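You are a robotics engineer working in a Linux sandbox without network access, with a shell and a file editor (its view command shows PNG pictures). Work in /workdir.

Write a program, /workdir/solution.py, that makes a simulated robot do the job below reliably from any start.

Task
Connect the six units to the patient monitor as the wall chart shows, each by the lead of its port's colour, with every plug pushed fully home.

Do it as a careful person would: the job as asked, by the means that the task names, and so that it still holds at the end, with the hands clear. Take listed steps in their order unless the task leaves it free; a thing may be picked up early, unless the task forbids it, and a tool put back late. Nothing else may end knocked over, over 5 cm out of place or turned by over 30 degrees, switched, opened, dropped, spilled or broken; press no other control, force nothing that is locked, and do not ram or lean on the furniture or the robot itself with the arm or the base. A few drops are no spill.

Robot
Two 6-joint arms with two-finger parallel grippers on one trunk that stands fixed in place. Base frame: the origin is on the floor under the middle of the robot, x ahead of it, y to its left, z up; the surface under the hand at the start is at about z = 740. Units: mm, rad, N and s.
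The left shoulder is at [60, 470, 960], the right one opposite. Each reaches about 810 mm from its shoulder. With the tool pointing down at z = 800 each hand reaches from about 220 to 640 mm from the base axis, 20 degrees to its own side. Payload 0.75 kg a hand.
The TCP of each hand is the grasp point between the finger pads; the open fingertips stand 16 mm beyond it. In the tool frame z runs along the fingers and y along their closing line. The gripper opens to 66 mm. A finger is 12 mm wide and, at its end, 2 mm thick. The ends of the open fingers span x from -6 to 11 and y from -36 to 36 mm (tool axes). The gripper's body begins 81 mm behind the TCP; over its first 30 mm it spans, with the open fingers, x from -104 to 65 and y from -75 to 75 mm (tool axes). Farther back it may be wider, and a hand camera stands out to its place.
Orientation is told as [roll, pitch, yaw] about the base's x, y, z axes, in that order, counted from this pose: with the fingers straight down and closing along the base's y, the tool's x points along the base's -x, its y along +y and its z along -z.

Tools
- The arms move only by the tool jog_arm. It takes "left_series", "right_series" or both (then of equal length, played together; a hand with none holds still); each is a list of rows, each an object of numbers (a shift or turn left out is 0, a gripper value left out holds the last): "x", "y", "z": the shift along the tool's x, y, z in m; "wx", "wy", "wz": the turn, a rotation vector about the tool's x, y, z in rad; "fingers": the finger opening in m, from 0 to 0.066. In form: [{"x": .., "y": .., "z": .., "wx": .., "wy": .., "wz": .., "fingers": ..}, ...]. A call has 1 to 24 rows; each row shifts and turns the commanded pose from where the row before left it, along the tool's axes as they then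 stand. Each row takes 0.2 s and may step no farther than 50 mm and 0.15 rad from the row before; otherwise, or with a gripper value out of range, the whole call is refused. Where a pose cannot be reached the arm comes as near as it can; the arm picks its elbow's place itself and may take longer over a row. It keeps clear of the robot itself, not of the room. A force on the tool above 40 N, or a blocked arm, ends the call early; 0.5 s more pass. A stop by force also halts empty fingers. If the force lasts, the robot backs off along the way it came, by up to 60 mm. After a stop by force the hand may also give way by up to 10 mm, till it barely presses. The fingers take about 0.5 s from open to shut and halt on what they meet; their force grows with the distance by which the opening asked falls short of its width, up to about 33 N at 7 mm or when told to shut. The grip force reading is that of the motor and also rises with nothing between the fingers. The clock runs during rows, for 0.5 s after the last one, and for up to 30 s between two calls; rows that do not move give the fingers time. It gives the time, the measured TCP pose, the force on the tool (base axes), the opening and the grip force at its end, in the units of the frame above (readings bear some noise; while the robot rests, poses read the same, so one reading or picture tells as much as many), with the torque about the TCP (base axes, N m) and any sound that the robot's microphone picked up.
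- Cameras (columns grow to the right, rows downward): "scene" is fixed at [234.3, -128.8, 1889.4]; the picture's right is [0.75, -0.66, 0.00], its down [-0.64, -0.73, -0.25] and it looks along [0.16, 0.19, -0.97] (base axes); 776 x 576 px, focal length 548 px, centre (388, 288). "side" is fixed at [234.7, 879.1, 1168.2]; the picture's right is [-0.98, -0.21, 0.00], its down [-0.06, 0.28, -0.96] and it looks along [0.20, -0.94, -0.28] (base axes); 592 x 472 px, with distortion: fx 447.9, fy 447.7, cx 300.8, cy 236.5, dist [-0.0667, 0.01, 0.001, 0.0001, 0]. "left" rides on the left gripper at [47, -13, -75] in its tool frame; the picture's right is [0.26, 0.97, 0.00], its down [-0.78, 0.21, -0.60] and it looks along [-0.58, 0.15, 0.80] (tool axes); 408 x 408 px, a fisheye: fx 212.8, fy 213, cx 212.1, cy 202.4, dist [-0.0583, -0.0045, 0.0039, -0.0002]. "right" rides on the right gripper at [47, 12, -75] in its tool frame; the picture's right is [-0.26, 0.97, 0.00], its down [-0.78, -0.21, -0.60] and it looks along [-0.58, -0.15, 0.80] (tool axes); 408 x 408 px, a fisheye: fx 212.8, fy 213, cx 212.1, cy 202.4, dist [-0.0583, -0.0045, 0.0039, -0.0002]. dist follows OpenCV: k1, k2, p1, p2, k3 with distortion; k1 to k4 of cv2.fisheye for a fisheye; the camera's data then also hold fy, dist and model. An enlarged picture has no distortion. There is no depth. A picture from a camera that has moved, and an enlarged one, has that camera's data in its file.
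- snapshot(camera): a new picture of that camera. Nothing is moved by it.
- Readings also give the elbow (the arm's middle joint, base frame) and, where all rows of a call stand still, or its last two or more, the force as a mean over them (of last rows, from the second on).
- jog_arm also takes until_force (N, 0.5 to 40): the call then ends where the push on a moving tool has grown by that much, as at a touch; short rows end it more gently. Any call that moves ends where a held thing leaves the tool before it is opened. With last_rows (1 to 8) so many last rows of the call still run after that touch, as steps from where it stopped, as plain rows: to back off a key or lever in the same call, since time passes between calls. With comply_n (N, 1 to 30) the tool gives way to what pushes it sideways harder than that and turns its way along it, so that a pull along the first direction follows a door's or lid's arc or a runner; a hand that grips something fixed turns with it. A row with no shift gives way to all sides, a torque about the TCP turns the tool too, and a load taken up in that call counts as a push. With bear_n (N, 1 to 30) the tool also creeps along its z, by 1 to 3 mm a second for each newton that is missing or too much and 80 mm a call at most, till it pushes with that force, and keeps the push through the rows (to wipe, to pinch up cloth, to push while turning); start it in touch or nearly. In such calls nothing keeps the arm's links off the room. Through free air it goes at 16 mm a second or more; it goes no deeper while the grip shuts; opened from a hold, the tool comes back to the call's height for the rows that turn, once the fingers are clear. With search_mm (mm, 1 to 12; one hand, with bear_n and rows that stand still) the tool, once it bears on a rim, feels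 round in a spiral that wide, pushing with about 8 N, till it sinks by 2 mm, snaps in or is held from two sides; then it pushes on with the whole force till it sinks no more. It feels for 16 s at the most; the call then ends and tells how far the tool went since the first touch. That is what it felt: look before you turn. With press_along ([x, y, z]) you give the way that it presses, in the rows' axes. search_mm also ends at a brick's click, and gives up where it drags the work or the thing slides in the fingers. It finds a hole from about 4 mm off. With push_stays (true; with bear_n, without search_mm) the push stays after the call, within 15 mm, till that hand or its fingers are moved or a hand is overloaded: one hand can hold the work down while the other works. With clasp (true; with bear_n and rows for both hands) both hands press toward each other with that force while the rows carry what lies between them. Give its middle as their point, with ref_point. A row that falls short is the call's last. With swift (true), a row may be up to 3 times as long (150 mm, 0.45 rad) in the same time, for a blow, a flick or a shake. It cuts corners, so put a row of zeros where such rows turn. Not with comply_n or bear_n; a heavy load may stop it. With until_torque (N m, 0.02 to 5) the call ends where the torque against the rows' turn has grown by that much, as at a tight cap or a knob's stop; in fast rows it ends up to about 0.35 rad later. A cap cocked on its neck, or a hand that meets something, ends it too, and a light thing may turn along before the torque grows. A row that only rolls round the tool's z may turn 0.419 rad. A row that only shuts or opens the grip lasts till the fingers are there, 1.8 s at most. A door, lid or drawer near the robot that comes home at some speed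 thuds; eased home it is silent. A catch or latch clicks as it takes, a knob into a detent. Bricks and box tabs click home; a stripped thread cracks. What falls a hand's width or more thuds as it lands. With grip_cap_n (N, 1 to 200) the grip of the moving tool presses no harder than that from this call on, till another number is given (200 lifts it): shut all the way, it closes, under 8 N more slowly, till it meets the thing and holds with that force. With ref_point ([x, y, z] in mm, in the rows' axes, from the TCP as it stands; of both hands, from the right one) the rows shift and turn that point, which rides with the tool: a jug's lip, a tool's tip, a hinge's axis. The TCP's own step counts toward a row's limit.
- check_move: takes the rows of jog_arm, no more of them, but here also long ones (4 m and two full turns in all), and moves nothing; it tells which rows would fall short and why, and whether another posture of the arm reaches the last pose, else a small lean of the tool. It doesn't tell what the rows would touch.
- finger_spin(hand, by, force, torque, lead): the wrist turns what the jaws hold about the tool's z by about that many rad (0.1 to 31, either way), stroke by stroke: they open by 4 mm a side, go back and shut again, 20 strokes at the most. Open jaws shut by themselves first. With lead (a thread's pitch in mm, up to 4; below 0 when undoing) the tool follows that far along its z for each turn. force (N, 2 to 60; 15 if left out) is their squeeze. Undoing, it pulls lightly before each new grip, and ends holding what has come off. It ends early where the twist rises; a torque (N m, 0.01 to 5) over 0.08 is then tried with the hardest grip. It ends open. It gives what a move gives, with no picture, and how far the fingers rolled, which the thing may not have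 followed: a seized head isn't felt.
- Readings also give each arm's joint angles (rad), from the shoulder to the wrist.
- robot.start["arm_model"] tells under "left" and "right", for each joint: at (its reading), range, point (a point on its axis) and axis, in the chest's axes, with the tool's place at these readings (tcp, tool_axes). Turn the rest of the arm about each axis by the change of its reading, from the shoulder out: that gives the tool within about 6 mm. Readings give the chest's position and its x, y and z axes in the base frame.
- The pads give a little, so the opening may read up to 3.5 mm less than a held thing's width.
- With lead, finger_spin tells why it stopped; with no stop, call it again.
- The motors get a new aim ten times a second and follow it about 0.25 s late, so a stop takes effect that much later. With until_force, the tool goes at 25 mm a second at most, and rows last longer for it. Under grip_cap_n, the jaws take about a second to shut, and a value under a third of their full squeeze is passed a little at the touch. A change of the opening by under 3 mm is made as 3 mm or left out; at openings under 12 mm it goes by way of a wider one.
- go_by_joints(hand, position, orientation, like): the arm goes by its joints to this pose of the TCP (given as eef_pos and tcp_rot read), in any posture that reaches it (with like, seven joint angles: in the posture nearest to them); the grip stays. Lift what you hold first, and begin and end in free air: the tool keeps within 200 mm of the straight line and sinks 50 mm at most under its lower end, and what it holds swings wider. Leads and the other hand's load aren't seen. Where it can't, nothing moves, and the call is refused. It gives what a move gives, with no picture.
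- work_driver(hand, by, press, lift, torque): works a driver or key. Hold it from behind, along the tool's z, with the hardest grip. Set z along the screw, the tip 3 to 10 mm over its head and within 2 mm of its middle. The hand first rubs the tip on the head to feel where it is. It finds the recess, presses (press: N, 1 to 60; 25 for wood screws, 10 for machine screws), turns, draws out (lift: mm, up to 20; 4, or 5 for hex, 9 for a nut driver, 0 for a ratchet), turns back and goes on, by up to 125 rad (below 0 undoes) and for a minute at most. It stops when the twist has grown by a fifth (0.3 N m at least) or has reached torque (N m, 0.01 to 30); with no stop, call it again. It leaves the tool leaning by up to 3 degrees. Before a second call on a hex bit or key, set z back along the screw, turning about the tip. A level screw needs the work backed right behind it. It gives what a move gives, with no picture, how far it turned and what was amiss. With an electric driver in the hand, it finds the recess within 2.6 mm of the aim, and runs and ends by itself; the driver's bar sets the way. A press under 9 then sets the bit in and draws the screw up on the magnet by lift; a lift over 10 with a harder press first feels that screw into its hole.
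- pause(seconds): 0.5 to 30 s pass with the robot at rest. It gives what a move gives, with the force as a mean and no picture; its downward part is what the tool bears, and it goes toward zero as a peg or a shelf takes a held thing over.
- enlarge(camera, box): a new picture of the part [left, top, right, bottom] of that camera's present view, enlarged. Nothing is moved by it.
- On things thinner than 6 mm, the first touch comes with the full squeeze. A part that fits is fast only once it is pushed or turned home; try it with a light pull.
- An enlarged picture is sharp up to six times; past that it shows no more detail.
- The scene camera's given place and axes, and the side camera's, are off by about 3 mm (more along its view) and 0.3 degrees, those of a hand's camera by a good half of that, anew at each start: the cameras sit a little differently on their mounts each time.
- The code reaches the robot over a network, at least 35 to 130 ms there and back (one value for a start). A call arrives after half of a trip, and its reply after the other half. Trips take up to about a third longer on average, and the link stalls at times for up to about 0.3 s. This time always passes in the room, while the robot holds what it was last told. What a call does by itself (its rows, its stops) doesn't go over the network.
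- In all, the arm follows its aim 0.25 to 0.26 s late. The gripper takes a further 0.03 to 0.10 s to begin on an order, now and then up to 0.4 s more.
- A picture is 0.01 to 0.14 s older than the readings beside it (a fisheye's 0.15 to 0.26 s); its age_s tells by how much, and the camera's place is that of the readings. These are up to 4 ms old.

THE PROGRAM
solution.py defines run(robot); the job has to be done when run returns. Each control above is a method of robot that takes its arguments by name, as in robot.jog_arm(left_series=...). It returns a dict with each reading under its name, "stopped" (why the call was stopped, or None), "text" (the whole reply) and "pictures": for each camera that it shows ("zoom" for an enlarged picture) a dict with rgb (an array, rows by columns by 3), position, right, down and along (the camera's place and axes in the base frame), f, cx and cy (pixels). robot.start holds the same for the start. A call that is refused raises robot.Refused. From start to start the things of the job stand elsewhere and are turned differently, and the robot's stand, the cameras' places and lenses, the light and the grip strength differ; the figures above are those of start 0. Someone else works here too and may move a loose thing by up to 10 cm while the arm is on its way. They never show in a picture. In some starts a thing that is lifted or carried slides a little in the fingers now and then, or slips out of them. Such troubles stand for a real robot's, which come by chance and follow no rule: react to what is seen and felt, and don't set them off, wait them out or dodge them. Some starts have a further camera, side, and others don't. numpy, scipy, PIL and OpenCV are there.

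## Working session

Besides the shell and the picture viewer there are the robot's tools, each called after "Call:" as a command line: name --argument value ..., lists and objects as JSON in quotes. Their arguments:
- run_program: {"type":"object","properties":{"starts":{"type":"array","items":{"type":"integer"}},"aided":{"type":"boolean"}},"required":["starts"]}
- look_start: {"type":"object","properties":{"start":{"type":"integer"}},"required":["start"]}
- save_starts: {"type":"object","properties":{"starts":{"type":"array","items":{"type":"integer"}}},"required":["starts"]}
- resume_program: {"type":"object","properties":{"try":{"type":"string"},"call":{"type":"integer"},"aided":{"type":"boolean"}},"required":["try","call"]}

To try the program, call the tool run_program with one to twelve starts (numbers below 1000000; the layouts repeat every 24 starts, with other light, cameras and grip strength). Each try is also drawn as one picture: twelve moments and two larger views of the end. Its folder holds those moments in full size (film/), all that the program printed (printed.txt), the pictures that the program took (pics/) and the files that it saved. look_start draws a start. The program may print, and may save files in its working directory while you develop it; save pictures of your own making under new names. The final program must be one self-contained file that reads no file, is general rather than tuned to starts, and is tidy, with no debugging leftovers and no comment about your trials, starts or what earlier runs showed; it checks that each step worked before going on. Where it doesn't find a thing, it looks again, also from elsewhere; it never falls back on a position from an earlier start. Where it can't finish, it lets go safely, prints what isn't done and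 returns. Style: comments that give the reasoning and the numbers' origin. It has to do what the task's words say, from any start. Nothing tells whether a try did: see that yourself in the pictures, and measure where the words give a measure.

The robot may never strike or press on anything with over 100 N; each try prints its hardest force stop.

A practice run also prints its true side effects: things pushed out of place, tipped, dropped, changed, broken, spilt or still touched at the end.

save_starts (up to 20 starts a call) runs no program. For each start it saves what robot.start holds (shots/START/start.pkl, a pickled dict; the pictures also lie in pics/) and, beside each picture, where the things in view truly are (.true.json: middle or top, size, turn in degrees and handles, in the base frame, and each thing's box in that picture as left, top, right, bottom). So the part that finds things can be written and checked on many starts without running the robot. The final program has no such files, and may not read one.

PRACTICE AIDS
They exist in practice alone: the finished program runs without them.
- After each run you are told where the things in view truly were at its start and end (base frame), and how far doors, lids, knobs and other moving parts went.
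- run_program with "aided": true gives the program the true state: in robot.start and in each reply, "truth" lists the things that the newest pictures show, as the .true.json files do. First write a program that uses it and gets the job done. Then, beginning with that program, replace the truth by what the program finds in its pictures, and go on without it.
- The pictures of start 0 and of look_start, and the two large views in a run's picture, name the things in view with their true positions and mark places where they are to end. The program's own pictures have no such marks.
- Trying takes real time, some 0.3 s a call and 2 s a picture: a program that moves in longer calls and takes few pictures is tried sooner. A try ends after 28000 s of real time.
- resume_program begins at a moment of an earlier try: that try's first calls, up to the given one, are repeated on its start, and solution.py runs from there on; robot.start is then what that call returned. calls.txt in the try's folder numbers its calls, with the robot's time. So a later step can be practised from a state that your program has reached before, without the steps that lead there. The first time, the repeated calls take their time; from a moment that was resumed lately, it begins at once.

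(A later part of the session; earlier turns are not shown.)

```bash
cd /workdir && cat src/m3_arm.py src/m4_room.py src/m5_scene.py
```

```text
from m2_vision import *

# ---------------------------------------------------------------- driving an arm
# The joints are springs with friction. Fitted to command minus reading over many postures: the sag for each
# N m of weight, and the play that friction adds either way (a fixed part, and one for each N m), all in rad.
SAG = np.array([0, 2.2, 2., 12, 5, 0]) / 1e3
PLAY = np.array([2., 3.5, 4.5, 3, 3.5, 3.7]) / 1e3
PLAY_PER_TORQUE = np.array([0, 1.25, 1.2, 0, 0, 0]) / 1e3


class Trouble(Exception):
    """A step did not work; the job goes on by another way."""


class Arm:
    """One arm. q and pose are true values: the readings plus the joints' zero errors (offsets)."""

    def __init__(self, robot, hand):
        self.robot, self.hand, self.side = robot, hand, np.sign(SHOULDER[hand][1])
        self.offsets = np.zeros(6)
        self.read(robot.start)
        self.given_mount = self.mount = inv(self.pose) @ camera_pose(robot.start['pictures'][hand])
        self.lens = robot.start['pictures'][hand]
        self.aim = self.readings.copy()  # the command, as joint readings
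        self.slack = np.zeros(6)         # where each joint stands within its play
        self.held = None                 # the pose of a held plug in the tool frame

    @property
    def q(self):
        return self.readings + self.offsets

    @property
    def pose(self):
        return forward(self.hand, self.q)

    def read(self, reply):
        """The pose reading is finer than the joint readings, which only settle the wrist's posture."""
        h = self.hand
        pose = frame(Rotation.from_euler('xyz', reply[h + '_tcp_rot']).as_matrix() @ DOWN, reply[h + '_eef_pos'])
        q = np.array(reply[h + '_joint angles'])[[0, 1, 3, 4, 5, 6]] * SENSE[h]
        scale = np.array([1, 1, 1, 300, 300, 300])
        J = jacobian(h, q) * scale[:, None]
        self.readings = q + np.linalg.solve(J.T @ J + 900 * np.eye(6), J.T @ (scale * offset(forward(h, q), pose)))
        self.opening = reply[h + '_grip_width']
        self.force = np.array(reply.get(h + '_mean force', reply[h + '_ft_force']), float)
        self.reply = reply

    def give(self, q):
        torque = weight_torque(self.hand, q)
        return -SAG * torque, .9 * (PLAY + PLAY_PER_TORQUE * np.abs(torque))

    def send(self, aims, rest=1, fingers=None):
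        """Runs through joint commands as rows, then rests. A stop by force raises Trouble."""
        aims = list(aims) + [aims[-1] if len(aims) else self.aim] * rest
        while aims:
            # A call that ends with a straight wrist lets its two roll joints wander, so none is cut there.
            count = len(aims) if len(aims) <= 24 else max(range(16, 25), key=lambda n: min(abs(aims[n - 1][4]), .3))
            rows = []
            for aim in aims[:count]:
                step = offset(forward(self.hand, self.aim), forward(self.hand, aim)) / [1e3, 1e3, 1e3, 1, 1, 1]
                rows.append(dict(zip(('x', 'y', 'z', 'wx', 'wy', 'wz'), step.round(7).tolist())))
                play = self.give(aim)[1]
                self.slack, self.aim = np.clip(self.slack + aim - self.aim, -play, play), aim
            if fingers is not None:
                rows[0]['fingers'] = fingers / 1e3
            self.move(self.robot.jog_arm, **{self.hand + '_series': rows})
            aims = aims[count:]

    def steps(self, aims, stride):
        """The joint path through aims, cut into rows of at most stride mm and 0.13 rad."""
        path = [self.aim]
        for aim in aims:
            start = path[-1]
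            for n in itertools.count(int(np.abs(aim - start).max() / .2) + 1):
                qs = np.linspace(start, aim, n + 1)
                R, tcp = links(self.hand, qs)[2:]
                if norm(np.diff(tcp, axis=0)).max() < stride and norm(np.diff(R, axis=0)).max() < .1:
                    break
            path += list(qs[1:])
        return path[1:]

    def swing(self, route, stride=44, **options):
        """Goes through free air by straight stretches in joint space."""
        aims, last = [], self.q
        for q in route:
            sag, play = self.give(q)
            aims.append(q - self.offsets + sag + play * np.clip((q - last) / .02, -1, 1))
            last = q
        self.send(self.steps(aims, stride), **options)

    def follow(self, q, poses):
        """Postures along straight lines from the posture q through the poses; None where the arm cannot follow."""
        path = [q]
        for T in poses:
            start = forward(self.hand, path[-1])
            d = offset(start, T)
            n = int(max(norm(d[:3]) / 15, norm(d[3:]) / .08)) + 1
            for i in range(n):
                path.append(nearest(self.hand, nudge(start, d * (i + 1) / n), path[-1]))
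                if path[-1] is None or not self.within(path[-1], .03):
                    return None
        return path[1:]

    def aims_to(self, T):
        """Commands that go straight to T. They keep the present lead over the arm, and take up the play of each
        joint that has to turn back, so that the tool does not drift sideways while that joint sticks."""
        aims, last, slack, path = [], self.q, self.slack, self.follow(self.q, [T])
        if path is None:
            raise Trouble(f'the {self.hand} arm cannot follow a line')
        lead = self.aim - self.q - self.give(self.q)[0] - slack
        for q in path:
            sag, play = self.give(q)
            slack = slack + (play * np.sign(q - last) - slack) * ramp(np.abs(q - last), .0008, .002)
            aims.append(q + lead + sag + slack)
            last = q
        return aims

    def glide(self, T, stride=16, **options):
        self.send(self.steps(self.aims_to(T), stride), **options)

    def creep(self, T):
        """A short move to T. Rows scatter by a millimetre or two; an absolute command hardly does."""
        self.command(self.aims_to(T)[-1])

    def grip(self, opening):
        self.send([], rest=4, fingers=opening)

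    def command(self, aim):
        """Sets the joints' command outright, after which it is known exactly."""
        T, play = forward(self.hand, aim), self.give(aim)[1]
        angles = Rotation.from_matrix(T[:3, :3] @ DOWN).as_euler('xyz')
        self.slack, self.aim = np.clip(self.slack + aim - self.aim, -play, play), aim
        self.move(self.robot.go_by_joints, hand=self.hand, position=T[:3, 3].tolist(), orientation=angles.tolist(),
                  like=np.insert(aim * SENSE[self.hand], 2, 0).tolist())

    def relax(self):
        """Takes the command back to where the arm is, so that it stops pushing and will not spring forward."""
        self.command(self.readings + self.give(self.q)[0])
        self.slack = np.zeros(6)

    def move(self, control, **arguments):
        try:
            self.read(control(**arguments))
        except self.robot.Refused as refusal:
            raise Trouble(f'a move of the {self.hand} arm was refused: {refusal}') from None
        short = any('out of reach' in key for key in self.reply)
        if self.reply['stopped'] or short or np.abs(self.aim - self.readings).max() > .6:
            raise Trouble(f'the {self.hand} arm was stopped: {self.reply["stopped"] or "out of reach"}')

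    def within(self, q, margin=.1):
        readings = q - self.offsets
        return ((readings > LOW + margin) & (readings < HIGH - margin)).all(-1) & (np.abs(q[..., 4]) < 1.85)

    def postures(self, T):
        options = (wrap(q - self.offsets) + self.offsets for q in postures(self.hand, T))
        return [q for q in options if self.within(q)]

    def view(self, point=None, radius=40):
        """The whole fisheye picture, or an enlarged one of radius mm round a point."""
        if point is None:
            return View(self.robot.snapshot(camera=self.hand)['pictures'][self.hand], self)
        # The enlargement is a flat picture that takes in all of the box, so the box is found from its corners.
        lens = View(self.lens, self)
        middle = apply(inv(lens.pose), point)
        reach = radius * norm(middle) / middle[2]
        corners = middle + reach * np.array([[-1, -1, 0], [-1, 1, 0], [1, -1, 0], [1, 1, 0]])
        corners = lens.project(apply(lens.pose, corners))
        width = int(lens.size.min())
        half = int(np.clip(np.abs(corners - corners.mean(0)).mean(), width / 12, width / 4))
        u, v = np.clip(corners.mean(0), half + width / 9, width * 8 / 9 - half).astype(int).tolist()
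        reply = self.robot.enlarge(camera=self.hand, box=[u - half, v - half, u + half, v + half])
        return View(reply['pictures']['zoom'], self)


class Push:
    """A straight push: takes a frame of the tool (its nose) along the x axis of the frame line."""
    SOFTNESS = np.array([14., 3, 4, 14, 6, 14]) / 1e3  # rad that each joint gives to a N m
    WAIST_LEAD = .095                                  # at 0.12 rad the robot takes the arm for blocked

    def __init__(self, arm, nose, line):
        self.arm, self.nose, self.line = arm, nose, line
        self.lead = arm.aim - arm.q

    @property
    def tip(self):
        return (inv(self.line) @ self.arm.pose @ self.nose)[:3, 3]

    def pose(self, depth):
        return along(self.line, depth) @ inv(self.nose)

    def posture(self, depth):
        q = nearest(self.arm.hand, self.pose(depth), self.arm.q)
        if q is None:
            raise Trouble(f'the {self.arm.hand} arm cannot reach so far')
        return q

    def line_up(self, gaps):
        """In even steps forward the joints' friction stays the same, and the lead that it takes can be learnt."""
        self.arm.glide(self.pose(-gaps[0]))
        self.arm.creep(self.pose(-gaps[1]))
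        self.lead = self.arm.aim - self.arm.q
        for gap in gaps[2:]:
            self.arm.command(self.posture(-gap) + self.lead)
            self.lead += .5 * (self.arm.aim - self.arm.q - self.lead)
            note('   gap', gap, self.tip.round(1))  # DEV

    def step(self, length, force, slant=0.):
        """Goes on by length, pressing with force (and slant times as much to the left); gives the way made.

        The waist is twenty times softer than the arm is along its reach, so a command straight ahead would press
        away from the shoulder. Each joint is therefore led by what it gives under the force. What the waist may
        not take of it is made up along the reach.
        """
        depth, point = self.tip[0], (self.arm.pose @ self.nose)[:3, 3]
        points, axes, _, _ = links(self.arm.hand, self.arm.q)
        give = self.SOFTNESS[:, None] * np.cross(axes, point - points) * force / 1e3
        outward = (point - points[0]) * [1, 1, 0]
        straight, reaching = give @ self.line[:3, :3] @ [1, slant, 0], give @ outward / (outward @ self.line[:3, 0])
        share = self.WAIST_LEAD / max(abs(straight[0]), self.WAIST_LEAD)
        self.arm.command(self.posture(depth + length) + self.lead + share * straight + (1 - share) * reaching)
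        note('   push', length, force, eul(inv(self.line) @ self.arm.pose @ self.nose).round(1), (self.arm.force @ self.line[:3, :3]).round(), '%.2f' % share, self.arm.opening, *extra(self.arm.reply))  # DEV
        return self.tip[0] - depth
from m3_arm import *

# ---------------------------------------------------------------- keeping clear
def box(T, low, high, margin):
    """An obstacle: the box from low to high in the frame T, to be cleared by margin."""
    low, high = np.array(low, float), np.array(high, float)
    return inv(along(T, *(low + high) / 2)), (high - low) / 2, margin


def shell(low, high, spacing=24):
    """Points on the faces of a box."""
    grid = np.array(list(itertools.product(*(np.linspace(a, b, int((b - a) / spacing) + 2) for a, b in zip(low, high)))))
    return grid[(np.isclose(grid, low) | np.isclose(grid, high)).any(1)]


# The hand in the tool frame, from side views of it: sections through a finger (z, the two ends in x, thickness),
# and the finger rail, the motor, the camera, and the housing that stands out on the other side.
FINGER_SECTIONS = np.array([[16, 0, 10, 2], [0, -5, 13, 7], [-18, -11, 17, 13], [-37, -17, 23, 20], [-54, -25, 33, 35],
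                            [-80, -25, 27, 42]], float)
HAND_POINTS = np.vstack([shell([-25, -58, -100], [25, 58, -62]), shell([-32, -35, -150], [32, 35, -100]),
                         shell([44, -25, -90], [68, 25, -70]),
                         [[x, y, z] for y in (-22, 0, 22) for x, z in ((-102, -96), (-111, -117), (-75, -138), (-66, -112),
                                                                      (-84, -104), (-93, -128), (-48, -120))]])
ARM_RADIUS = 36.


def hand_points(opening):
    z = np.r_[16:-37:-9, -45, -54, -67, -80]
    near, far, thick = (np.interp(-z, -FINGER_SECTIONS[:, 0], column) for column in FINGER_SECTIONS[:, 1:].T)
    fingers = [np.c_[x, side * (opening / 2 + y), z] for x in (near, far) for y in (0 * thick, thick) for side in (-1, 1)]
    return np.vstack(fingers + [HAND_POINTS])


def clearance(arm, qs, boxes, opening, held=None, share=1):
    """For each posture, how many mm the arm (and a held plug's points) keeps beyond a share of the boxes' margins."""
    joints, _, R, tcp = links(arm.hand, np.atleast_2d(qs))
    local = hand_points(opening) if held is None else np.vstack([hand_points(opening), held])
    hand = local @ R.transpose(0, 2, 1) + tcp[:, None]
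    elbow, wrist = joints[:, 2:3], joints[:, 3:4]
    limbs = np.hstack([elbow + np.linspace(0, 1, 8)[:, None] * (wrist - elbow), wrist + 35 * R[:, None, :, 2]])
    points = np.hstack([hand, limbs])
    radii = np.r_[np.zeros(len(local)), np.full(limbs.shape[1], ARM_RADIUS)]
    # The hand must also stay off its own upper arm.
    upper = elbow - SHOULDER[arm.hand]
    lever = hand - SHOULDER[arm.hand]
    foot = np.clip((lever * upper).sum(-1) / (UPPER @ UPPER), 0, 1)
    least = norm(lever - foot[..., None] * upper).min(1) - 75
    middle = (points.min((0, 1)) + points.max((0, 1))) / 2
    extent = np.ptp(points, axis=(0, 1)) / 2 + ARM_RADIUS
    for into, half, margin in boxes:
        if (np.abs(apply(into, middle)) - np.abs(into[:3, :3]) @ extent - half).max() < margin + 30:
            beyond = np.abs(apply(into, points)) - half
            distance = norm(np.maximum(beyond, 0)) + np.minimum(beyond.max(-1), 0)
            least = np.minimum(least, (distance - radii).min(1) - share * margin)
    return np.minimum(least, 30)


def plan(start, goal, free, rng, tries=150):
    """A joint path from start to goal whose postures all pass free(); None if none is found.

    Two random trees grow towards each other (RRT-connect); the path is then straightened.
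    """
    def open_way(a, b):
        qs = np.linspace(a, b, int(norm((b - a) * [3, 3, 3, 1, 1.5, 1]) / .07) + 2)[1:]
        return free(qs[::-4]).all() and free(qs).all()

    if open_way(start, goal):
        return [goal]
    trees = [[start]], [[goal]]
    for i in range(tries):
        grown, other = trees[i % 2], trees[1 - i % 2]
        # Raising the arm is what mostly helps, so the samples lean that way.
        aim = start + rng.uniform(-.1, 1.1) * (goal - start) + rng.normal([0, -.3, -.05, 0, 0, 0], [.2, .25, .25, .4, .4, .4])
        branch = min(grown, key=lambda path: norm(path[-1] - aim))
        aim = branch[-1] + (aim - branch[-1]) * min(1, rng.uniform(.2, 1.5) / norm(aim - branch[-1]))
        if not open_way(branch[-1], aim):
            continue
        grown.append(branch + [aim])
        for rest in sorted(other, key=lambda path: norm(path[-1] - aim))[:2]:
            if open_way(aim, rest[-1]):
                path = (grown[-1] + rest[::-1])[::-1 if i % 2 else 1]
                route, at = [], 0
                while at < len(path) - 1:
                    at = next(k for k in range(len(path) - 1, at, -1) if k == at + 1 or open_way(path[at], path[k]))
                    route.append(path[at])
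                return route
    return None


# ---------------------------------------------------------------- calibration
class Calibration:
    """Finds the joints' zero errors, the cameras' mounts, the table's height and the devices' places together.

    The readings are degrees off, but by constant errors of the joints. Every sighting of an upright device
    whose port lies at a known height constrains these errors, and a least-squares fit over all sightings
    leaves about 0.5 mm.
    """
    # Doubt before any sighting: waist, shoulder, elbow and the three wrist joints, then the camera's mount.
    ARM_DOUBT = np.array([.03, .012, .012, .08, .05, .08, 2.5, 2.5, 2.5, .004, .004, .004])

    def __init__(self, arms):
        self.arms, self.sightings, self.devices, self.table = arms, [], {}, TABLE
        self.cov = spread(*np.tile(self.ARM_DOUBT, len(arms)), 2.)

    def slopes(self, name, arm, q):
        """How the device's pose as seen from posture q changes with each unknown."""
        T, tool = self.devices[name], forward(arm.hand, q)
        first = 12 * len(self.arms)
        a, d = 12 * self.arms.index(arm), first + 1 + 3 * list(self.devices).index(name)
        J = np.zeros((6, first + 1 + 3 * len(self.devices)))
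        J[:, a:a + 6] = -adjoint(inv(T) @ tool) @ jacobian(arm.hand, q)
        J[:, a + 6:a + 12] = -adjoint(inv(T) @ tool @ arm.mount)
        J[2, first] = J[0, d] = J[1, d + 1] = J[5, d + 2] = 1
        return J

    def doubt(self, name, arm, q):
        J = self.slopes(name, arm, q)
        return J @ self.cov @ J.T

    def add(self, name, fit):
        self.sightings.append((name, fit.view, inv(fit.view.pose) @ fit.pose, *fit.evidence()))
        self.devices.setdefault(name, fit.pose)
        first, count = 12 * len(self.arms), len(self.devices)
        prior = np.r_[np.tile(self.ARM_DOUBT, len(self.arms)), 2., np.tile([300, 300, 1], count)] ** -2.
        for _ in range(4):
            for key, T in self.devices.items():
                self.devices[key] = upright([*T[:2, 3], self.table + PORT_HEIGHT], yaw_of(T))
            known = np.concatenate([np.r_[arm.offsets, offset(arm.given_mount, arm.mount)] for arm in self.arms])
            H, g = np.diag(prior), -prior * np.r_[known, self.table - TABLE, np.zeros(3 * count)]
            for key, view, seen, info, pull in self.sightings:
                view.place()
                J = self.slopes(key, view.arm, view.readings + view.arm.offsets)
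                miss = offset(seen, inv(view.pose) @ self.devices[key])
                H, g = H + J.T @ info @ J, g + J.T @ (pull - info @ miss)
            step = np.linalg.solve(H, g)
            for arm, change in zip(self.arms, step[:first].reshape(-1, 12)):
                arm.offsets, arm.mount = arm.offsets + change[:6], nudge(arm.mount, change[6:])
            self.table += step[first]
            for key, (x, y, yaw) in zip(list(self.devices), step[first + 1:].reshape(-1, 3)):
                self.devices[key] = nudge(self.devices[key], np.array([x, y, step[first], 0, 0, yaw]))
        self.cov = np.linalg.inv(H)
from m4_room import *

# ---------------------------------------------------------------- the bench
STAND = box(np.eye(4), [-400, -610, 0], [182, 610, 834], 8)  # the slab that carries the arms
OPEN = 66.
UNIT_PLACES = np.r_[-120:100:3.], np.r_[-620:-140:3., 140:620:3.]  # where units are looked for, beside the monitor
UNIT_DEPTH, UNIT_HALF_WIDTH = 110., 34.
PARK = np.array([0., -.45, 1.75, 0., 1.5, 0.])               # drawn back, clear of the bench and of the other arm


def sight_pose(arm, eye, target, towards, roll):
    """The tool pose that puts the camera at eye and the target in the direction towards (tool axes)."""
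    line = unit(target - eye)
    level = unit(np.cross([0, 0, 1], line))
    R = turn(roll * line) @ Rotation.align_vectors([line, level], [unit(towards), [0, 1, 0]], [1e4, 1])[0].as_matrix()
    return frame(R, eye - R @ arm.mount[:3, 3])


class Bench:
    """What is known of the monitor and the units, and moves that keep clear of them."""

    def __init__(self, robot):
        self.arms = [Arm(robot, hand) for hand in SHOULDER]
        self.calibration = Calibration(self.arms)
        self.devices = self.calibration.devices
        self.rng = np.random.default_rng(1)
        self.busy = None  # the arm that is out over the bench
        self.backed = set()  # the units that have been slid against the rail

    @property
    def table(self):
        return self.calibration.table

    def obstacles(self, margin):
        boxes = [STAND, box(np.eye(4), [-100, -900, 0], [1200, 900, self.table - 4], margin)]
        if 'monitor' not in self.devices:
            return boxes + [box(np.eye(4), [440, -900, 0], [1200, 900, 960], margin)]
        monitor = self.devices['monitor']
        boxes += [box(monitor, [0, -121, -40], [112, 121, 172], margin), box(monitor, [130, -900, -40], [400, 900, 900], 0)]
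        if all(colour in self.devices for colour in COLOURS):
            return boxes + [box(self.devices[colour], [0, -35, -40], [112, 35, 112], margin) for colour in COLOURS]
        return boxes + [box(monitor, [-50, -700, -40], [200, 700, 112], margin)]

    def hidden(self, view, P):
        """Whether a device stands between the camera and the points."""
        covered = np.zeros(P.shape[:-1], bool)
        for name, T in self.devices.items():
            centre, half = ([57, 0, 65], [55, 120, 105]) if name == 'monitor' else ([57, 0, 10], [55, 34, 50])
            covered |= crosses_box(apply(inv(T), view.eye), apply(inv(T), P), centre, half) < 1
        return covered

    def free(self, arm, margin, ends=(), opening=None, held=None):
        """A test of postures. The margin shrinks towards the ends of a move, which may lie close to things."""
        boxes, ends = self.obstacles(margin), [links(arm.hand, q)[3] for q in ends]

        def test(qs):
            share = np.min([np.ones(len(qs))] + [norm(links(arm.hand, qs)[3] - end) / 150 for end in ends], 0)
            return arm.within(qs, .03) & (clearance(arm, qs, boxes, opening or arm.opening, held, share) > 0)
        return test

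    def travel(self, arm, q, margin=25, opening=None):
        route = plan(arm.q, q, self.free(arm, margin, [arm.q, q], opening), self.rng)
        if route is None:
            raise Trouble(f'no free way for the {arm.hand} arm')
        arm.swing(route, rest=3, fingers=opening)

    def park(self, arm):
        self.travel(arm, PARK)

    def use(self, arm):
        if self.busy not in (None, arm):
            self.park(self.busy)
        self.busy = arm

    def arm_at(self, T):
        return self.arms[int(apply(inv(self.devices['monitor']), T[:3, 3])[1] < 0)]

    def viewpoints(self, arm, target, low, high, count, margin, roll=.3):
        """Postures from which the camera, somewhere in the box low to high, sees the target past the fingers."""
        options = []
        for _ in range(count):
            towards = np.array([5, 0, 16]) - arm.mount[:3, 3] + self.rng.uniform([0, -12, 0], [18, 12, 0])
            T = sight_pose(arm, self.rng.uniform(low, high), target, towards, self.rng.uniform(-roll, roll))
            options += [q for q in arm.postures(T) if abs(q[4]) > .25]
        options = np.reshape(options, (-1, 6))
        return options[self.free(arm, margin)(options)] if len(options) else options

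    def calibrate(self, arm, wanted=7):
        """Sights the monitor from the postures that tell most about the arm's errors."""
        count = 0
        for _ in range(2 * wanted):
            if count < 2:
                target = apply(self.devices['monitor'], [0, 0, 50]) if self.devices else np.array([520., 0, 820])
                options = self.viewpoints(arm, target, [170, -120, 960], [260, 120, 1060], 20, 70)
                q = min(options, key=lambda q: norm(q - arm.q) - 3 * np.sign(q[4]))
            else:
                monitor = self.devices['monitor']
                target = apply(monitor, [0, 0, 55])
                options = self.viewpoints(arm, target, target + [-330, -230, 30], target + [-170, 230, 220], 80, 50, 1.)
                precision = np.linalg.inv(spread(.7, .7, .7, .003, .003, .003))
                q = max(options, key=lambda q: np.linalg.slogdet(
                    np.eye(6) + precision @ self.calibration.doubt('monitor', arm, q))[1] - .1 * norm(q - arm.q))
            self.travel(arm, q, 45)
            view = arm.view(target, 170 if count == 0 else 135)
            guess = find_row(view, self.table + PORT_HEIGHT)
            if guess is None:
                note('no row')  # DEV
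                continue
            fit = Fit(view, guess, spread(8, 4, 4, .07, .07, .07), device_model('monitor'))
            note(arm.hand, q, fit.hits, '%.2f' % fit.share, eul(fit.pose))  # DEV
            if fit.share > .7 and fit.hits > 200:
                self.calibration.add('monitor', fit)
                note('     ', np.degrees(arm.offsets), eul(self.devices['monitor']), self.table)  # DEV
                count += 1
                if count == wanted:
                    return
        if count < 4:
            raise Trouble('the monitor was not found')

    def face(self, arm, target, low, high):
        """Turns the camera on a target, by the nearest free posture that has it in a box relative to the target."""
        options = self.viewpoints(arm, target, target + low, target + high, 30, 30)
        if not len(options):
            raise Trouble(f'the {arm.hand} camera finds no place to look from')
        self.travel(arm, min(options, key=lambda q: norm(q - arm.q) - 3 * np.sign(q[4])), opening=OPEN)

    def find_units(self, arm):
        """Looks along the arm's side of the monitor, further views following only while a unit is missing."""
        monitor = self.devices['monitor']
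        for y, x in ((240, -250), (370, -250), (170, -170), (300, -170), (450, -220), (540, -250), (280, -300)):
            if sum((T[1, 3] - monitor[1, 3]) * arm.side > 100 for T in self.devices.values()) == 3:
                return
            target = apply(monitor, [-15, arm.side * y, 0])
            self.face(arm, target, [x - 30, -60, 150], [x + 30, 60, 200])
            view = arm.view(target, 125)
            for colour in COLOURS:
                guess = None if colour in self.devices else find_plate(view, monitor, colour, *UNIT_PLACES)
                if guess is not None:
                    fit = Fit(view, guess, spread(3, 3, 1, .004, .004, .2), device_model(colour))
                    note(colour, fit.hits, eul(inv(monitor) @ fit.pose))  # DEV
                    if fit.share > .7 and fit.hits > 55:
                        self.calibration.add(colour, fit)

    def rail_yaw(self):
        """The direction square to the rail. Units that touch it tell it exactly; before that, most devices face it."""
        yaw = np.median([yaw_of(T) for T in self.devices.values()])
        rears = [apply(self.devices[name], [[UNIT_DEPTH, side * UNIT_HALF_WIDTH, 0] for side in (-1, 1)])
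                 for name in sorted(self.backed)]
        corners = [rear[(rear @ [np.cos(yaw), np.sin(yaw), 0]).argmax()] for rear in rears]
        slopes = [(a - b)[0] / (b - a)[1] for a, b in itertools.combinations(corners, 2) if abs(a - b)[1] > 300]
        return np.arctan(np.median(slopes)) if slopes else yaw

    def back_up(self, colour):
        """Slides a unit straight back until the rail holds it: it gives way to 2 N, and a plug takes up to 25."""
        unit_pose = self.devices[colour]
        arm, opening = self.arm_at(unit_pose), 30
        self.use(arm)
        options = []
        for tilt in np.radians([45, 35]):
            nose = frame((turn([0, -tilt, 0]) @ DOWN).T, [0, 0, 15.5])  # between the fingertips' front corners
            options += [(norm(q - arm.q) + 25 * max(0, .4 - abs(q[4])) - 3 * tilt, nose, q)
                        for q in arm.postures(along(unit_pose, -30) @ inv(nose))
                        if self.free(arm, 3, opening=opening)(q[None])[0]]
        if not options:
            raise Trouble(f'the {colour} unit cannot be reached')
        _, nose, q = min(options, key=lambda option: option[0])
        self.travel(arm, q, opening=opening)
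        push = Push(arm, nose, unit_pose)
        push.line_up((16, 9, 2))
        while push.tip[0] < 130 and (push.step(6, 3) > 2.5 or push.step(2.5, 7) > 1.2):
            pass
        self.devices[colour] = along(unit_pose, max(0, push.tip[0] - 1))
        self.backed.add(colour)
        note('backed', colour, push.tip)  # DEV
        arm.relax()
        arm.glide(push.pose(push.tip[0] - 40))
```

```bash
cd /workdir && cat src/m6_ways.py src/m7_job.py; cat exp/log.py exp/common.py exp/e10.py build.py
```

```text
from m5_scene import *

# ---------------------------------------------------------------- finding plugs, and ways to move them
PICK_OPENING = 36.     # 9 mm to spare on each side of a plug, and still clear of its twin 46 mm away
RELEASE_OPENING = 28.  # clear of the neighbours on the monitor, 36 mm away
STANDOFF = 55.         # from this high over a plug the camera sees it clear of the fingers
GAP = 25.              # between tip and device while the port is sighted


def grip_pose(tilt, flipped=False, roll=0, clear=1.):
    """The tool in a plug's frame: leaning back by tilt and aside by roll (degrees), the middle of the pads on the
    middle of the body, and the lowest corner of the fingertips clear mm above the plug's underside."""
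    R = Rotation.from_euler('yzx', [-tilt, 180 * flipped, roll], degrees=True).as_matrix() @ DOWN
    corners = np.array(list(itertools.product((0, 10), (-15, 15), [15.5]))) @ R.T
    height = clear - BODY[2] - corners[:, 2].min()
    return frame(R, [-.8 - (R @ [5, 0, 8])[0], -height * np.tan(np.radians(roll)), height])


# The hand stands 104 mm out towards the tall monitor, so it must lean back by 43 degrees there; from 48 degrees
# on its camera would touch the table. The units are low and allow a steeper hand.
MONITOR_GRIPS = [grip_pose(45)]
UNIT_GRIPS = [grip_pose(tilt) for tilt in (45, 35, 25)]


def shifting_grips(clear):
    """Any grip will do for laying a plug elsewhere. Those that lean aside reach plugs close to the robot's stand."""
    leans = [(tilt, 0) for tilt in (20, 0, 45, -25)] + [(tilt, roll) for roll in (15, -15, 30, -30) for tilt in (0, 30)]
    return [grip_pose(tilt, flipped, roll, clear) for tilt, roll in leans for flipped in (False, True)]


def plug_points(colour):
    return np.array([[BODY[0] + TIP[colour], 0, 0], [BODY[0], 9, -7], [BODY[0], -9, -7], [-BODY[0] - RELIEF, 0, -3]])


def level(T):
    return upright(T[:3, 3], yaw_of(T))


def raised(T, height):
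    return shifted(T, [0, 0, height])


class Leads(Bench):
    """What is known of the plugs, and the ways in which they can be moved."""

    def __init__(self, robot):
        super().__init__(robot)
        self.home = set()   # (colour, device) of the plugs that are in
        self.last = {}      # where each lead's loose plugs were last seen
        self.survey = None  # the latest whole picture of the table

    def port(self, colour, name):
        return along(self.devices[name], 0, ROW[colour] if name == 'monitor' else 0)

    def seats(self, colour=None):
        """Poses of the plugs that are in."""
        return [along(self.port(*key), -BODY[0]) for key in sorted(self.home) if colour in (None, key[0])]

    def obstacles(self, margin):
        return super().obstacles(margin) + [box(T, [-30, -9, -7], BODY, min(margin, 12)) for T in self.seats()]

    def floor(self):
        """A frame at the height of a lying plug's middle, under the monitor's ports and square to the table."""
        return upright([*self.devices['monitor'][:2, 3], self.table + BODY[2]], self.rail_yaw())

    def off_table(self, view, P):
        """Points that cannot show a loose plug: behind a device or a plug that is in, or beyond the devices."""
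        covered = self.hidden(view, P) | (apply(inv(self.floor()), P)[..., 0] > 80)
        for T in self.seats():
            covered |= crosses_box(apply(inv(T), view.eye), apply(inv(T), P), [0, 0, 0], BODY + 2) < 1
        return covered

    def plugs_in(self, view, colour, middle, half):
        fits = [Fit(view, guess, spread(2.5, 2.5, 1.5, .03, .03, .1), plug_model(colour), self.off_table)
                for guess in find_plugs(view, colour, middle, half, self.off_table)]
        note('  fits', colour, [(fit.hits, '%.2f' % fit.share, eul(fit.pose).round().astype(int).tolist()) for fit in fits])  # DEV
        return [fit for fit in fits if fit.share > .7 and fit.hits > 50]

    def locate(self, colour):
        """The lead's loose plugs: spotted in a whole picture of the table, then fitted in enlargements."""
        floor, wanted, plugs = self.floor(), 2 - len(self.seats(colour)), []
        expected = apply(inv(floor), self.last.get(colour, self.devices[colour][:3, 3]))[1]
        if colour not in self.last and abs(expected) < 230:
            expected *= .3  # the short leads of the nearest units lie before the monitor
        for y in [expected] + sorted((-420, -250, -80, 80, 250, 420), key=lambda y: abs(y - expected)):
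            target, middle = apply(floor, [-60, y, 0]), apply(floor, [-150, y, 0])
            arm = self.busy if self.busy and abs(target[1]) < 100 else self.arms[int(target[1] < 0)]
            self.use(arm)
            self.face(arm, target, [-170, -40, 290], [-110, 40, 350])
            self.survey = arm.view()
            for guess in find_plugs(self.survey, colour, middle, 290, self.off_table):
                if all(norm(guess[:3, 3] - plug[:3, 3]) > 25 for plug in plugs) and len(plugs) < wanted:
                    for fit in self.plugs_in(arm.view(guess[:3, 3], 75), colour, guess[:3, 3], 105):
                        if all(norm(fit.pose[:3, 3] - plug[:3, 3]) > 12 for plug in plugs):
                            plugs.append(fit.pose)
            if plugs:
                self.last[colour] = np.mean([plug[:3, 3] for plug in plugs], 0)
                return plugs
        raise Trouble(f'no loose {colour} plug was found')

    def grasps(self, plug, grips):
        """(arm, grip, posture over the plug) wherever the open hand can go down on the plug."""
        plug = raised(level(plug), max(0, self.table + BODY[2] - plug[2, 3]))
        for grip, arm in itertools.product(grips, self.arms):
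            for q in arm.postures(plug @ grip):
                if abs(q[4]) > .15 and self.free(arm, 0, opening=PICK_OPENING)(q[None])[0]:
                    path = arm.follow(q, [raised(plug @ grip, STANDOFF)])
                    if path and self.free(arm, 0, opening=PICK_OPENING)(np.array(path)).all():
                        yield arm, grip, path[-1]

    def carry_path(self, arm, colour, q, held, goal, onward):
        """Postures that take a held plug level and low to goal, from where it can go on to onward; or None.

        The straight way comes first, then ways that swing out over the open table or turn early or late. None of
        them takes the plug farther from its other end, if that is in, than the two ends of the way do.
        """
        ends = arm.postures(onward[-1] @ inv(held))
        if not ends or not self.free(arm, 0, opening=RELEASE_OPENING)(np.array(ends)).any():
            return None
        start, back = forward(arm.hand, q) @ held, -self.floor()[:3, 0]
        angle, points = wrap(yaw_of(goal) - yaw_of(start)), apply(held, plug_points(colour))
        angles = [angle, angle - 2 * np.pi * np.sign(angle)][:1 + int(abs(angle) > 2.2)]
        for (away, up, share), angle in itertools.product(((0, 0, .5), (45, 10, .5), (45, 10, .9), (45, 10, .1),
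                                                           (0, 70, .5), (100, 30, .5)), angles):
            via = upright((start + goal)[:3, 3] / 2 + away * back + [0, 0, up], yaw_of(start) + share * angle)
            if any(norm(via[:3, 3] - T[:3, 3]) > max(180, *norm(np.array([start, goal])[:, :3, 3] - T[:3, 3])) + 10
                   for T in self.seats(colour)) or max(share, 1 - share) * abs(angle) > 3:
                continue
            path = arm.follow(q, [via @ inv(held), goal @ inv(held)])
            rest = path and arm.follow(path[-1], [T @ inv(held) for T in onward])
            if (rest and min(abs(q[4]) for q in rest) > .2
                    and self.free(arm, 15, [q, path[-1]], 2 * BODY[1], points)(np.array(path)).all()
                    and self.free(arm, 0, opening=RELEASE_OPENING)(np.array(rest)).all()):
                return path

    def approach(self, arm, held, colour, name):
        """The plug's pose for the look at a port, and its poses from there until it is in. For the look it is held
        so high that the camera sees the plate below it, and a little aside so that the cable passes the plate."""
        port, reach, eye = self.port(colour, name), BODY[0] + TIP[colour], apply(inv(held), arm.mount[:3, 3])
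        rise = PLATE[1] / 2 + 3 + BODY[2] + (eye[2] + BODY[2]) * (BODY[0] + reach + GAP) / (-eye[0] - BODY[0])
        return (along(port, -reach - GAP, -6 * np.sign(eye[1]), rise),
                [along(port, -reach - GAP), along(port, -BODY[0])])

    def way_in(self, colour, plug, name):
        """The best (arm, grip, posture over the plug) that takes a plug to a port in one go; or None."""
        options = []
        for arm, grip, q in self.grasps(plug, MONITOR_GRIPS if name == 'monitor' else UNIT_GRIPS):
            path = self.carry_path(arm, colour, q, inv(grip), *self.approach(arm, inv(grip), colour, name))
            if path:
                # Short ways are best, and a well bent wrist at both ends, where the hand must be exact.
                cost = (np.abs(np.diff([q] + path, axis=0)).sum() + 15 * max(0, .45 - abs(q[4]))
                        + 25 * max(0, .45 - abs(path[-1][4])) + 5 * abs(grip[2, 2]) + 2 * (q[4] < 0))
                options.append((cost, (arm, grip, q)))
        return min(options, key=lambda option: option[0], default=(0, None))[1]

    def clutter(self, colour, spots):
        """The part of the table round each spot that other leads cover, or that the last look did not show."""
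        P = np.array([apply(T, shell([-25, -24, -3], [35, 24, -3], 3)) for T in spots])
        uv = self.survey.project(P)
        rgb = self.survey.sample(uv, self.survey.rgb)
        covered = np.max([likeness(rgb, other) for other in HUE if other != colour], 0)
        if colour != 'black':
            covered += ramp(rgb.max(-1) / np.median(rgb.max(-1)), .6, .42) * pale(rgb)
        return np.where(self.survey.inside(uv), covered, .05).mean(1)

    def spots(self, colour, plug, name):
        """Places on the open table from which the plug can go into the port; bare and near ones first."""
        floor = self.floor()
        spots = [floor @ upright([x, y, 0], yaw) for x in (-120, -155, -190) for y in range(-400, 401, 40)
                 for yaw in np.radians([-90, -45, 0, 45, 90])]
        for seat in self.seats(colour):  # the lead is known to span its two ports
            span = max(170, norm(seat[:3, 3] - self.port(colour, name)[:3, 3]))
            spots = [T for T in spots if norm(T[:3, 3] - seat[:3, 3]) < span]
        costs = 1500 * self.clutter(colour, spots) + [
            abs(norm(T[:3, 3] - plug[:3, 3]) - 50) + .5 * norm(T[:3, 3] - self.port(colour, name)[:3, 3])
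            + 50 * abs(wrap(yaw_of(T) - yaw_of(plug))) + 30 * abs(wrap(yaw_of(T) - yaw_of(floor))) for T in spots]
        for i in np.argsort(costs):
            # The stiff cable may shift and turn the plug as it is let go.
            if all(self.way_in(colour, spots[i] @ upright([0, 10 * side, 0], .2 * side), name) for side in (-1, 1)):
                yield raised(spots[i], 2)

    def way_round(self, colour, plug, name, clear):
        """A grasp and a spot to lay the plug on, for a plug that cannot go into its port from where it lies."""
        grasps = list(self.grasps(plug, shifting_grips(clear)))[:12]
        for spot in itertools.islice(self.spots(colour, plug, name), 25 if grasps else 0):
            for arm, grip, q in grasps:
                if self.carry_path(arm, colour, q, inv(grip), raised(spot, 40), [spot]):
                    return (arm, grip, q), spot
        return None
from m6_ways import *

# ---------------------------------------------------------------- the job
# On each side the monitor's outermost port comes first, so that no cable hangs across a port that is still empty.
ORDER = ('orange', 'black', 'green', 'yellow', 'red', 'blue')
AIMS = ((0, 0), (0, 0), (0, 1.5), (0, -1.5), (1.5, 0), (-1.5, 0))  # mm off the port's middle, try by try


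def fuse(T, cov, fit):
    """The belief (T, cov) after a fit that started from it."""
    info, pull = fit.evidence()
    cov = np.linalg.inv(np.linalg.inv(cov) + info)
    return nudge(T, cov @ (pull + info @ offset(T, fit.pose))), cov


def between_pads(held, grip):
    """The pads centre a plug and square it up; only its pitch and its place along them are free."""
    P = grip @ held
    return inv(grip) @ frame(turn([0, np.arctan2(-P[2, 0], P[0, 0]), 0]), P[:3, 3] * [1, 0, 1])


class Job(Leads):
    def prepare(self):
        for arm in self.arms:
            arm.command(PARK)
        for arm in self.arms:
            self.use(arm)
            self.calibrate(arm)
        for arm in self.arms[::-1]:
            self.use(arm)
            self.find_units(arm)

    def back_up_units(self):
        """Those that stand farthest out go first, as they are in the way of the others."""
        floor = self.floor()
        for colour in sorted(COLOURS, key=lambda colour: (self.arm_at(self.devices[colour]) is not self.busy,
                                                          (inv(floor) @ self.devices[colour])[0, 3])):
            self.back_up(colour)

    def pick(self, colour, plug, arm, grip, q):
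        self.use(arm)
        self.travel(arm, q, opening=PICK_OPENING)
        fits = self.plugs_in(arm.view(plug[:3, 3], 40), colour, plug[:3, 3], 60)
        fits = [fit for fit in fits if (np.abs(offset(plug, fit.pose)) < [15, 15, 15, 1, 1, .3]).all()]
        if not fits:
            raise Trouble(f'the {colour} plug is no longer where it was')
        note('standoff', fits[0].hits, eul(inv(plug) @ fits[0].pose))  # DEV
        plug, cov = fuse(level(fits[0].pose), spread(3, 3, 1.5, .05, .05, .1), fits[0])
        arm.glide(raised(plug @ grip, 8), rest=2)
        cov += spread(.7, .7, .7, .01, .01, .01)
        fit = Fit(arm.view(plug[:3, 3], 26), plug, cov, plug_model(colour))
        note('near', fit.hits, '%.2f' % fit.share, eul(inv(plug) @ fit.pose), eul(fit.pose))  # DEV
        plug = fit.pose
        for _ in range(2):
            arm.creep(plug @ grip)
            if norm(offset(arm.pose, plug @ grip)[:3]) < 1.2:
                break
        held = inv(arm.pose) @ plug
        note('grip at', eul(grip @ held))  # DEV
        arm.grip(0)
        note('shut', arm.opening, arm.reply[arm.hand + '_gripper_force'])  # DEV
        # The pads give by 1.3 mm. A hand that leans aside takes the body across its corners.
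        if not 15.5 < arm.opening < 18.5 + 10 * abs(grip[2, 1]):
            raise Trouble(f'the fingers shut on {arm.opening:.0f} mm, not on the {colour} plug alone')
        arm.held = between_pads(held, grip)
        arm.glide(raised(arm.pose, STANDOFF))

    def inspect(self, arm, colour):
        """The cable's pull turns a plug between the pads, and it may slide there."""
        view = arm.view(apply(arm.pose, arm.held[:3, 3]), 26)
        fit = Fit(view, view.tool @ arm.held, spread(2, .6, 2, .015, .07, .01), plug_model(colour))
        note('in hand', fit.hits, '%.2f' % fit.share, eul(inv(arm.held) @ inv(view.tool) @ fit.pose))  # DEV
        if fit.hits >= 12 and fit.share > .6:
            arm.held = inv(view.tool) @ fit.pose

    def carry(self, arm, colour, goal, onward):
        path = self.carry_path(arm, colour, arm.q, arm.held, goal, onward)
        if not path:
            raise Trouble(f'no free way for the {colour} plug')
        arm.swing(path, stride=30, rest=3)

    def let_go(self, arm):
        arm.relax()
        arm.grip(RELEASE_OPENING)
        arm.held = None
        arm.glide(raised(along(arm.pose, 0, 0, -25), 25), rest=2)

    def lay_down(self, arm, colour, spot):
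        self.carry(arm, colour, raised(spot, 40), [spot])
        arm.glide(spot @ inv(arm.held), rest=2)
        self.let_go(arm)
        self.last[colour] = spot[:3, 3]

    def sight_port(self, arm, colour, name):
        def covered(view, P):
            T = inv(view.tool @ arm.held)
            return (self.off_table(view, P)
                    | (crosses_box(apply(T, view.eye), apply(T, P), [0, 0, 0], BODY + [TIP[colour], 1, 1]) < 1))
        view = arm.view(self.port(colour, name)[:3, 3], 60 if name == 'monitor' else 40)
        guess, doubt = self.devices[name], spread(1.5, 1.5, 1, .003, .003, .006)
        if name != 'monitor':
            found = find_plate(view, guess, colour, np.r_[-30:31:3.], np.r_[-30:31:1.5])
            guess, doubt = guess if found is None else found, spread(5, 3, 1, .003, .003, .08)
        fit = Fit(view, guess, doubt, device_model(name), None if name != 'monitor' else covered)
        note('port', fit.hits, '%.2f' % fit.share, eul(inv(self.devices[name]) @ fit.pose))  # DEV
        if fit.hits < 40 or fit.share < .5:
            raise Trouble(f'the {colour} port of the {name} was not seen')
        self.devices[name] = fit.pose

    def insert(self, arm, colour, name, aim):
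        """Whether the plug snapped home. If not, it has been drawn back."""
        port = self.port(colour, name)
        push = Push(arm, along(arm.held, BODY[0] + TIP[colour]), along(port, 0, *aim))
        push.line_up((GAP, 19, 14, 10, 6, 2))
        # A unit that stands askew bears on the rail by one corner; a push towards that corner does not turn it.
        skew = 0 if name == 'monitor' else wrap(yaw_of(port) - self.rail_yaw())
        slant = -UNIT_HALF_WIDTH / UNIT_DEPTH * np.sign(skew) * ramp(abs(skew), .02, .06)
        note('skew %.1f' % np.degrees(skew))  # DEV
        force, length = 2, 4
        while force < 31 and norm(arm.force) < 35 and push.tip[0] < 100:
            made = push.step(length, force, slant)
            if 'snap' in arm.reply['text']:
                push.step(1.5, force, slant)
                note('HOME', colour, name, force, push.tip.round(1))  # DEV
                self.devices[name] = along(self.devices[name], max(0, push.tip[0] - TIP[colour] - 1.5))
                return True
            if made < 1.5 and force >= 8 and push.tip[0] < 2.5:
                break
            force, length = (force + 3, 1.5) if made < 1.5 else (force, 4 if force < 12 else 2)
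        note('FAILED', colour, name, force, push.tip.round(1))  # DEV
        arm.view(apply(arm.pose, arm.held[:3, 3]), 40)  # DEV
        arm.relax()
        arm.glide(push.pose(-GAP))
        return False

    def plug_in(self, arm, colour, name):
        for aim in AIMS:
            self.carry(arm, colour, *self.approach(arm, arm.held, colour, name))
            self.inspect(arm, colour)
            self.sight_port(arm, colour, name)
            save(self)  # DEV
            if self.insert(arm, colour, name, aim):
                self.home.add((colour, name))
                self.let_go(arm)
                return
        raise Trouble(f'the {colour} plug did not go into the {name}')

    def connect(self, colour, name, cramped):
        """Takes a plug to its port; or, where it cannot go there as it lies, to a better place on the table."""
        plugs = sorted(self.locate(colour), key=lambda T: (inv(self.floor()) @ T)[0, 3])
        for plug in [] if cramped else plugs:
            way = self.way_in(colour, plug, name)
            if way:
                note('WAY', colour, name, eul(plug).round(), way[0].hand, 'tilt %.0f' % np.degrees(np.arccos(-way[1][2, 2])), way[2])  # DEV
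                self.pick(colour, plug, *way)
                return self.plug_in(way[0], colour, name)
        for plug in plugs:
            way = self.way_round(colour, plug, name, 6.5 if cramped else 1.5)
            if way:
                note('ROUND', colour, name, eul(plug).round(), way[0][0].hand, eul(way[0][1] @ frame(DOWN)).round(), eul(way[1]).round())  # DEV
                self.pick(colour, plug, *way[0])
                return self.lay_down(way[0][0], colour, way[1])
        raise Trouble(f'the {colour} plug lies out of reach')

    def recover(self, colour, name):
        """Frees the hand after trouble: a plug that is still held is laid on the open table."""
        arm = self.busy
        arm.relax()
        if arm.held is not None and arm.opening > 12:
            for spot in itertools.islice(self.spots(colour, arm.pose @ arm.held, name), 25):
                if self.carry_path(arm, colour, arm.q, arm.held, raised(spot, 40), [spot]):
                    return self.lay_down(arm, colour, spot)
        self.let_go(arm)

    def work(self, order=ORDER):
        for colour in order:
            for name in (colour, 'monitor'):
                cramped = False
                for _ in range(6):
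                    if (colour, name) in self.home:
                        break
                    save(self)  # DEV
                    try:
                        self.connect(colour, name, cramped)
                        cramped = False
                    except Trouble as trouble:
                        note('TROUBLE', trouble)  # DEV
                        cramped = 'fingers' in str(trouble)
                        self.recover(colour, name)
import pickle,time,traceback,os,io
np.set_printoptions(precision=2,suppress=True,linewidth=200)
class Log:
    def __init__(s,robot): s.robot=robot;s.log=[('start',{},robot.start)];s.start=robot.start;s.Refused=robot.Refused;s.t=0
    def __getattr__(s,n):
        if n.startswith('__'): raise AttributeError(n)
        def f(**k):
            t=time.time();r=getattr(s.robot,n)(**k);s.t+=time.time()-t;s.log.append((n,k,r));return r
        return f
    def save(s): pickle.dump(s.log,open('log.pkl','wb'))
ROBOT=None
def run(robot):
    global ROBOT
    ROBOT=robot=Log(robot);t=time.time()
    try: main(robot)
    finally:
        robot.save();print('calls',len(robot.log)-1,'real %.0f s, in calls %.0f s'%(time.time()-t,robot.t))
def eul(T): return np.r_[T[:3,3],np.degrees(Rotation.from_matrix(T[:3,:3]).as_euler('xyz'))]
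def fromeul(e): return frame(Rotation.from_euler('xyz',np.radians(e[3:])).as_matrix(),e[:3])
BASE=0
def N(): return len(ROBOT.log)-1+BASE
def note(*a):
    with open('notes.txt','a') as f: print(N(),*a,file=f)

def save(B):
    for a in B.arms: a.robot=None
    class P(pickle.Pickler):
        def persistent_id(s,o): return 'BASE' if isinstance(o,np.ndarray) and o.dtype==np.float32 and o.size>100000 and o is not getattr(getattr(B,'survey',0),'rgb',0) else o.__name__ if isinstance(o,type) and globals().get(o.__name__) is o and o.__module__==Arm.__module__ else None
    P(open('state_%d.pkl'%N(),'wb')).dump(B);note('saved')
    r=[r for _,_,r in ROBOT.log if 'left_eef_pos' in r][-1];pickle.dump((r['time'],np.add(r['left_eef_pos'],r['right_eef_pos'])),open('state_%d.key'%N(),'wb'))
    for a in B.arms: a.robot=ROBOT
def restore(run,n):
    global BASE
    class U(pickle.Unpickler):
        def persistent_load(s,p): return globals()[p]
    B=U(open('/workdir/runs/%s/state_%d.pkl'%(run,n),'rb')).load();BASE=n
    for a in B.arms: a.robot=ROBOT
    return B
def extra(r): return [l for l in r['text'].split('\n') if l and not l.startswith(('left_','right_','time','chest','left joints allow','right joints allow','stops so far'))]
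def prepare(robot):
    B=Job(robot)
    for a in B.arms: a.command(PARK)
    for a in B.arms:
        B.calibrate(a);B.park(a)
    for a in B.arms:
        B.use(a);B.find_units(a)
    save(B);return B
def say(A,P,col,tag):
    note(tag,eul(inv(P)@along(A.pose@A.held,14+TIP[col])).round(1),'F',(P[:3,:3].T@A.force).round(0),A.opening,*extra(A.reply))
def raw(A,rows,**k):
    A.read(ROBOT.jog_arm(**{A.hand+'_series':rows},**k));A.aim=A.readings.copy()
def watch(P,start=0,cam='side'):
    c=pickle.load(open('/workdir/shots/%d/start.pkl'%start,'rb'))['pictures'][cam]
    X=apply(inv(camera_pose(c)),apply(P,[-10,0,0]));u,v=X[:2]/X[2]*c['f']+[c['cx'],c['cy']]
    ROBOT.enlarge(camera=cam,box=[int(u-49),int(v-39),int(u+49),int(v+39)])
def upto(B,col,name):
    plugs=sorted(B.locate(col),key=lambda T:T[0,3])
    for plug in plugs[::-1 if name=='monitor' else 1]:
        way=B.way_in(col,plug,name)
        if way: break
    A=way[0];B.pick(col,plug,*way);B.inspect(A,col);B.carry(A,col,*B.approach(A,A.held,col,name));B.inspect(A,col);B.sight_port(A,col,name);save(B);return A
def again(robot):
    """the saved state that belongs to the moment this run resumes at"""
    import glob
    best=None
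    for f in sorted(glob.glob('/workdir/runs/*/state_*.key')):
        k=pickle.load(open(f,'rb'))
        d=abs(k[0]-robot.start['time'])+np.abs(np.array(k[1])-robot.start['left_eef_pos']-np.array(robot.start['right_eef_pos'])).sum()
        if best is None or d<=best[0]: best=d,f
    f=best[1];print('restored',f[14:],'%.1f'%best[0]);return restore(f.split('/')[-2],int(f.split('_')[-1][:-4]))
def main(robot):
    B=again(robot)
    for k,v in (('backed',set()),('survey',None)): B.__dict__.setdefault(k,v)
    if not B.backed:
        B.back_up_units();F=B.floor();print('rail',[eul(inv(F)@B.devices[c])[[0,5]].round(1).tolist() for c in ('red','blue','yellow','monitor','orange','green','black')])
    try: B.work()
    finally: print('home',len(B.home),'missing',[(c,n) for c in ORDER for n in (c,'monitor') if (c,n) not in B.home])
    B.park(B.busy)
"""python3 build.py            -> final solution.py
   python3 build.py EXP        -> src + exp/log.py + exp/EXP.py (EXP defines main(robot))"""
import sys,re,glob
files=sorted(glob.glob('src/m*.py'))
if len(sys.argv)>1: files+=['exp/log.py']+['exp/%s.py'%e for e in sys.argv[1:]]
out=''
for f in files:
    s=open(f).read()
    s=re.sub(r'^from (\w+) import \*\n+','',s,flags=re.M)
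    if len(sys.argv)==1: s=re.sub(r'^.*# DEV\n','',s,flags=re.M)
    out+=s.rstrip('\n')+'\n\n\n'
open('solution.py','w').write(out.rstrip('\n')+'\n')
compile(out,'solution.py','exec')
print(len(out.split('\n')),'lines')
```

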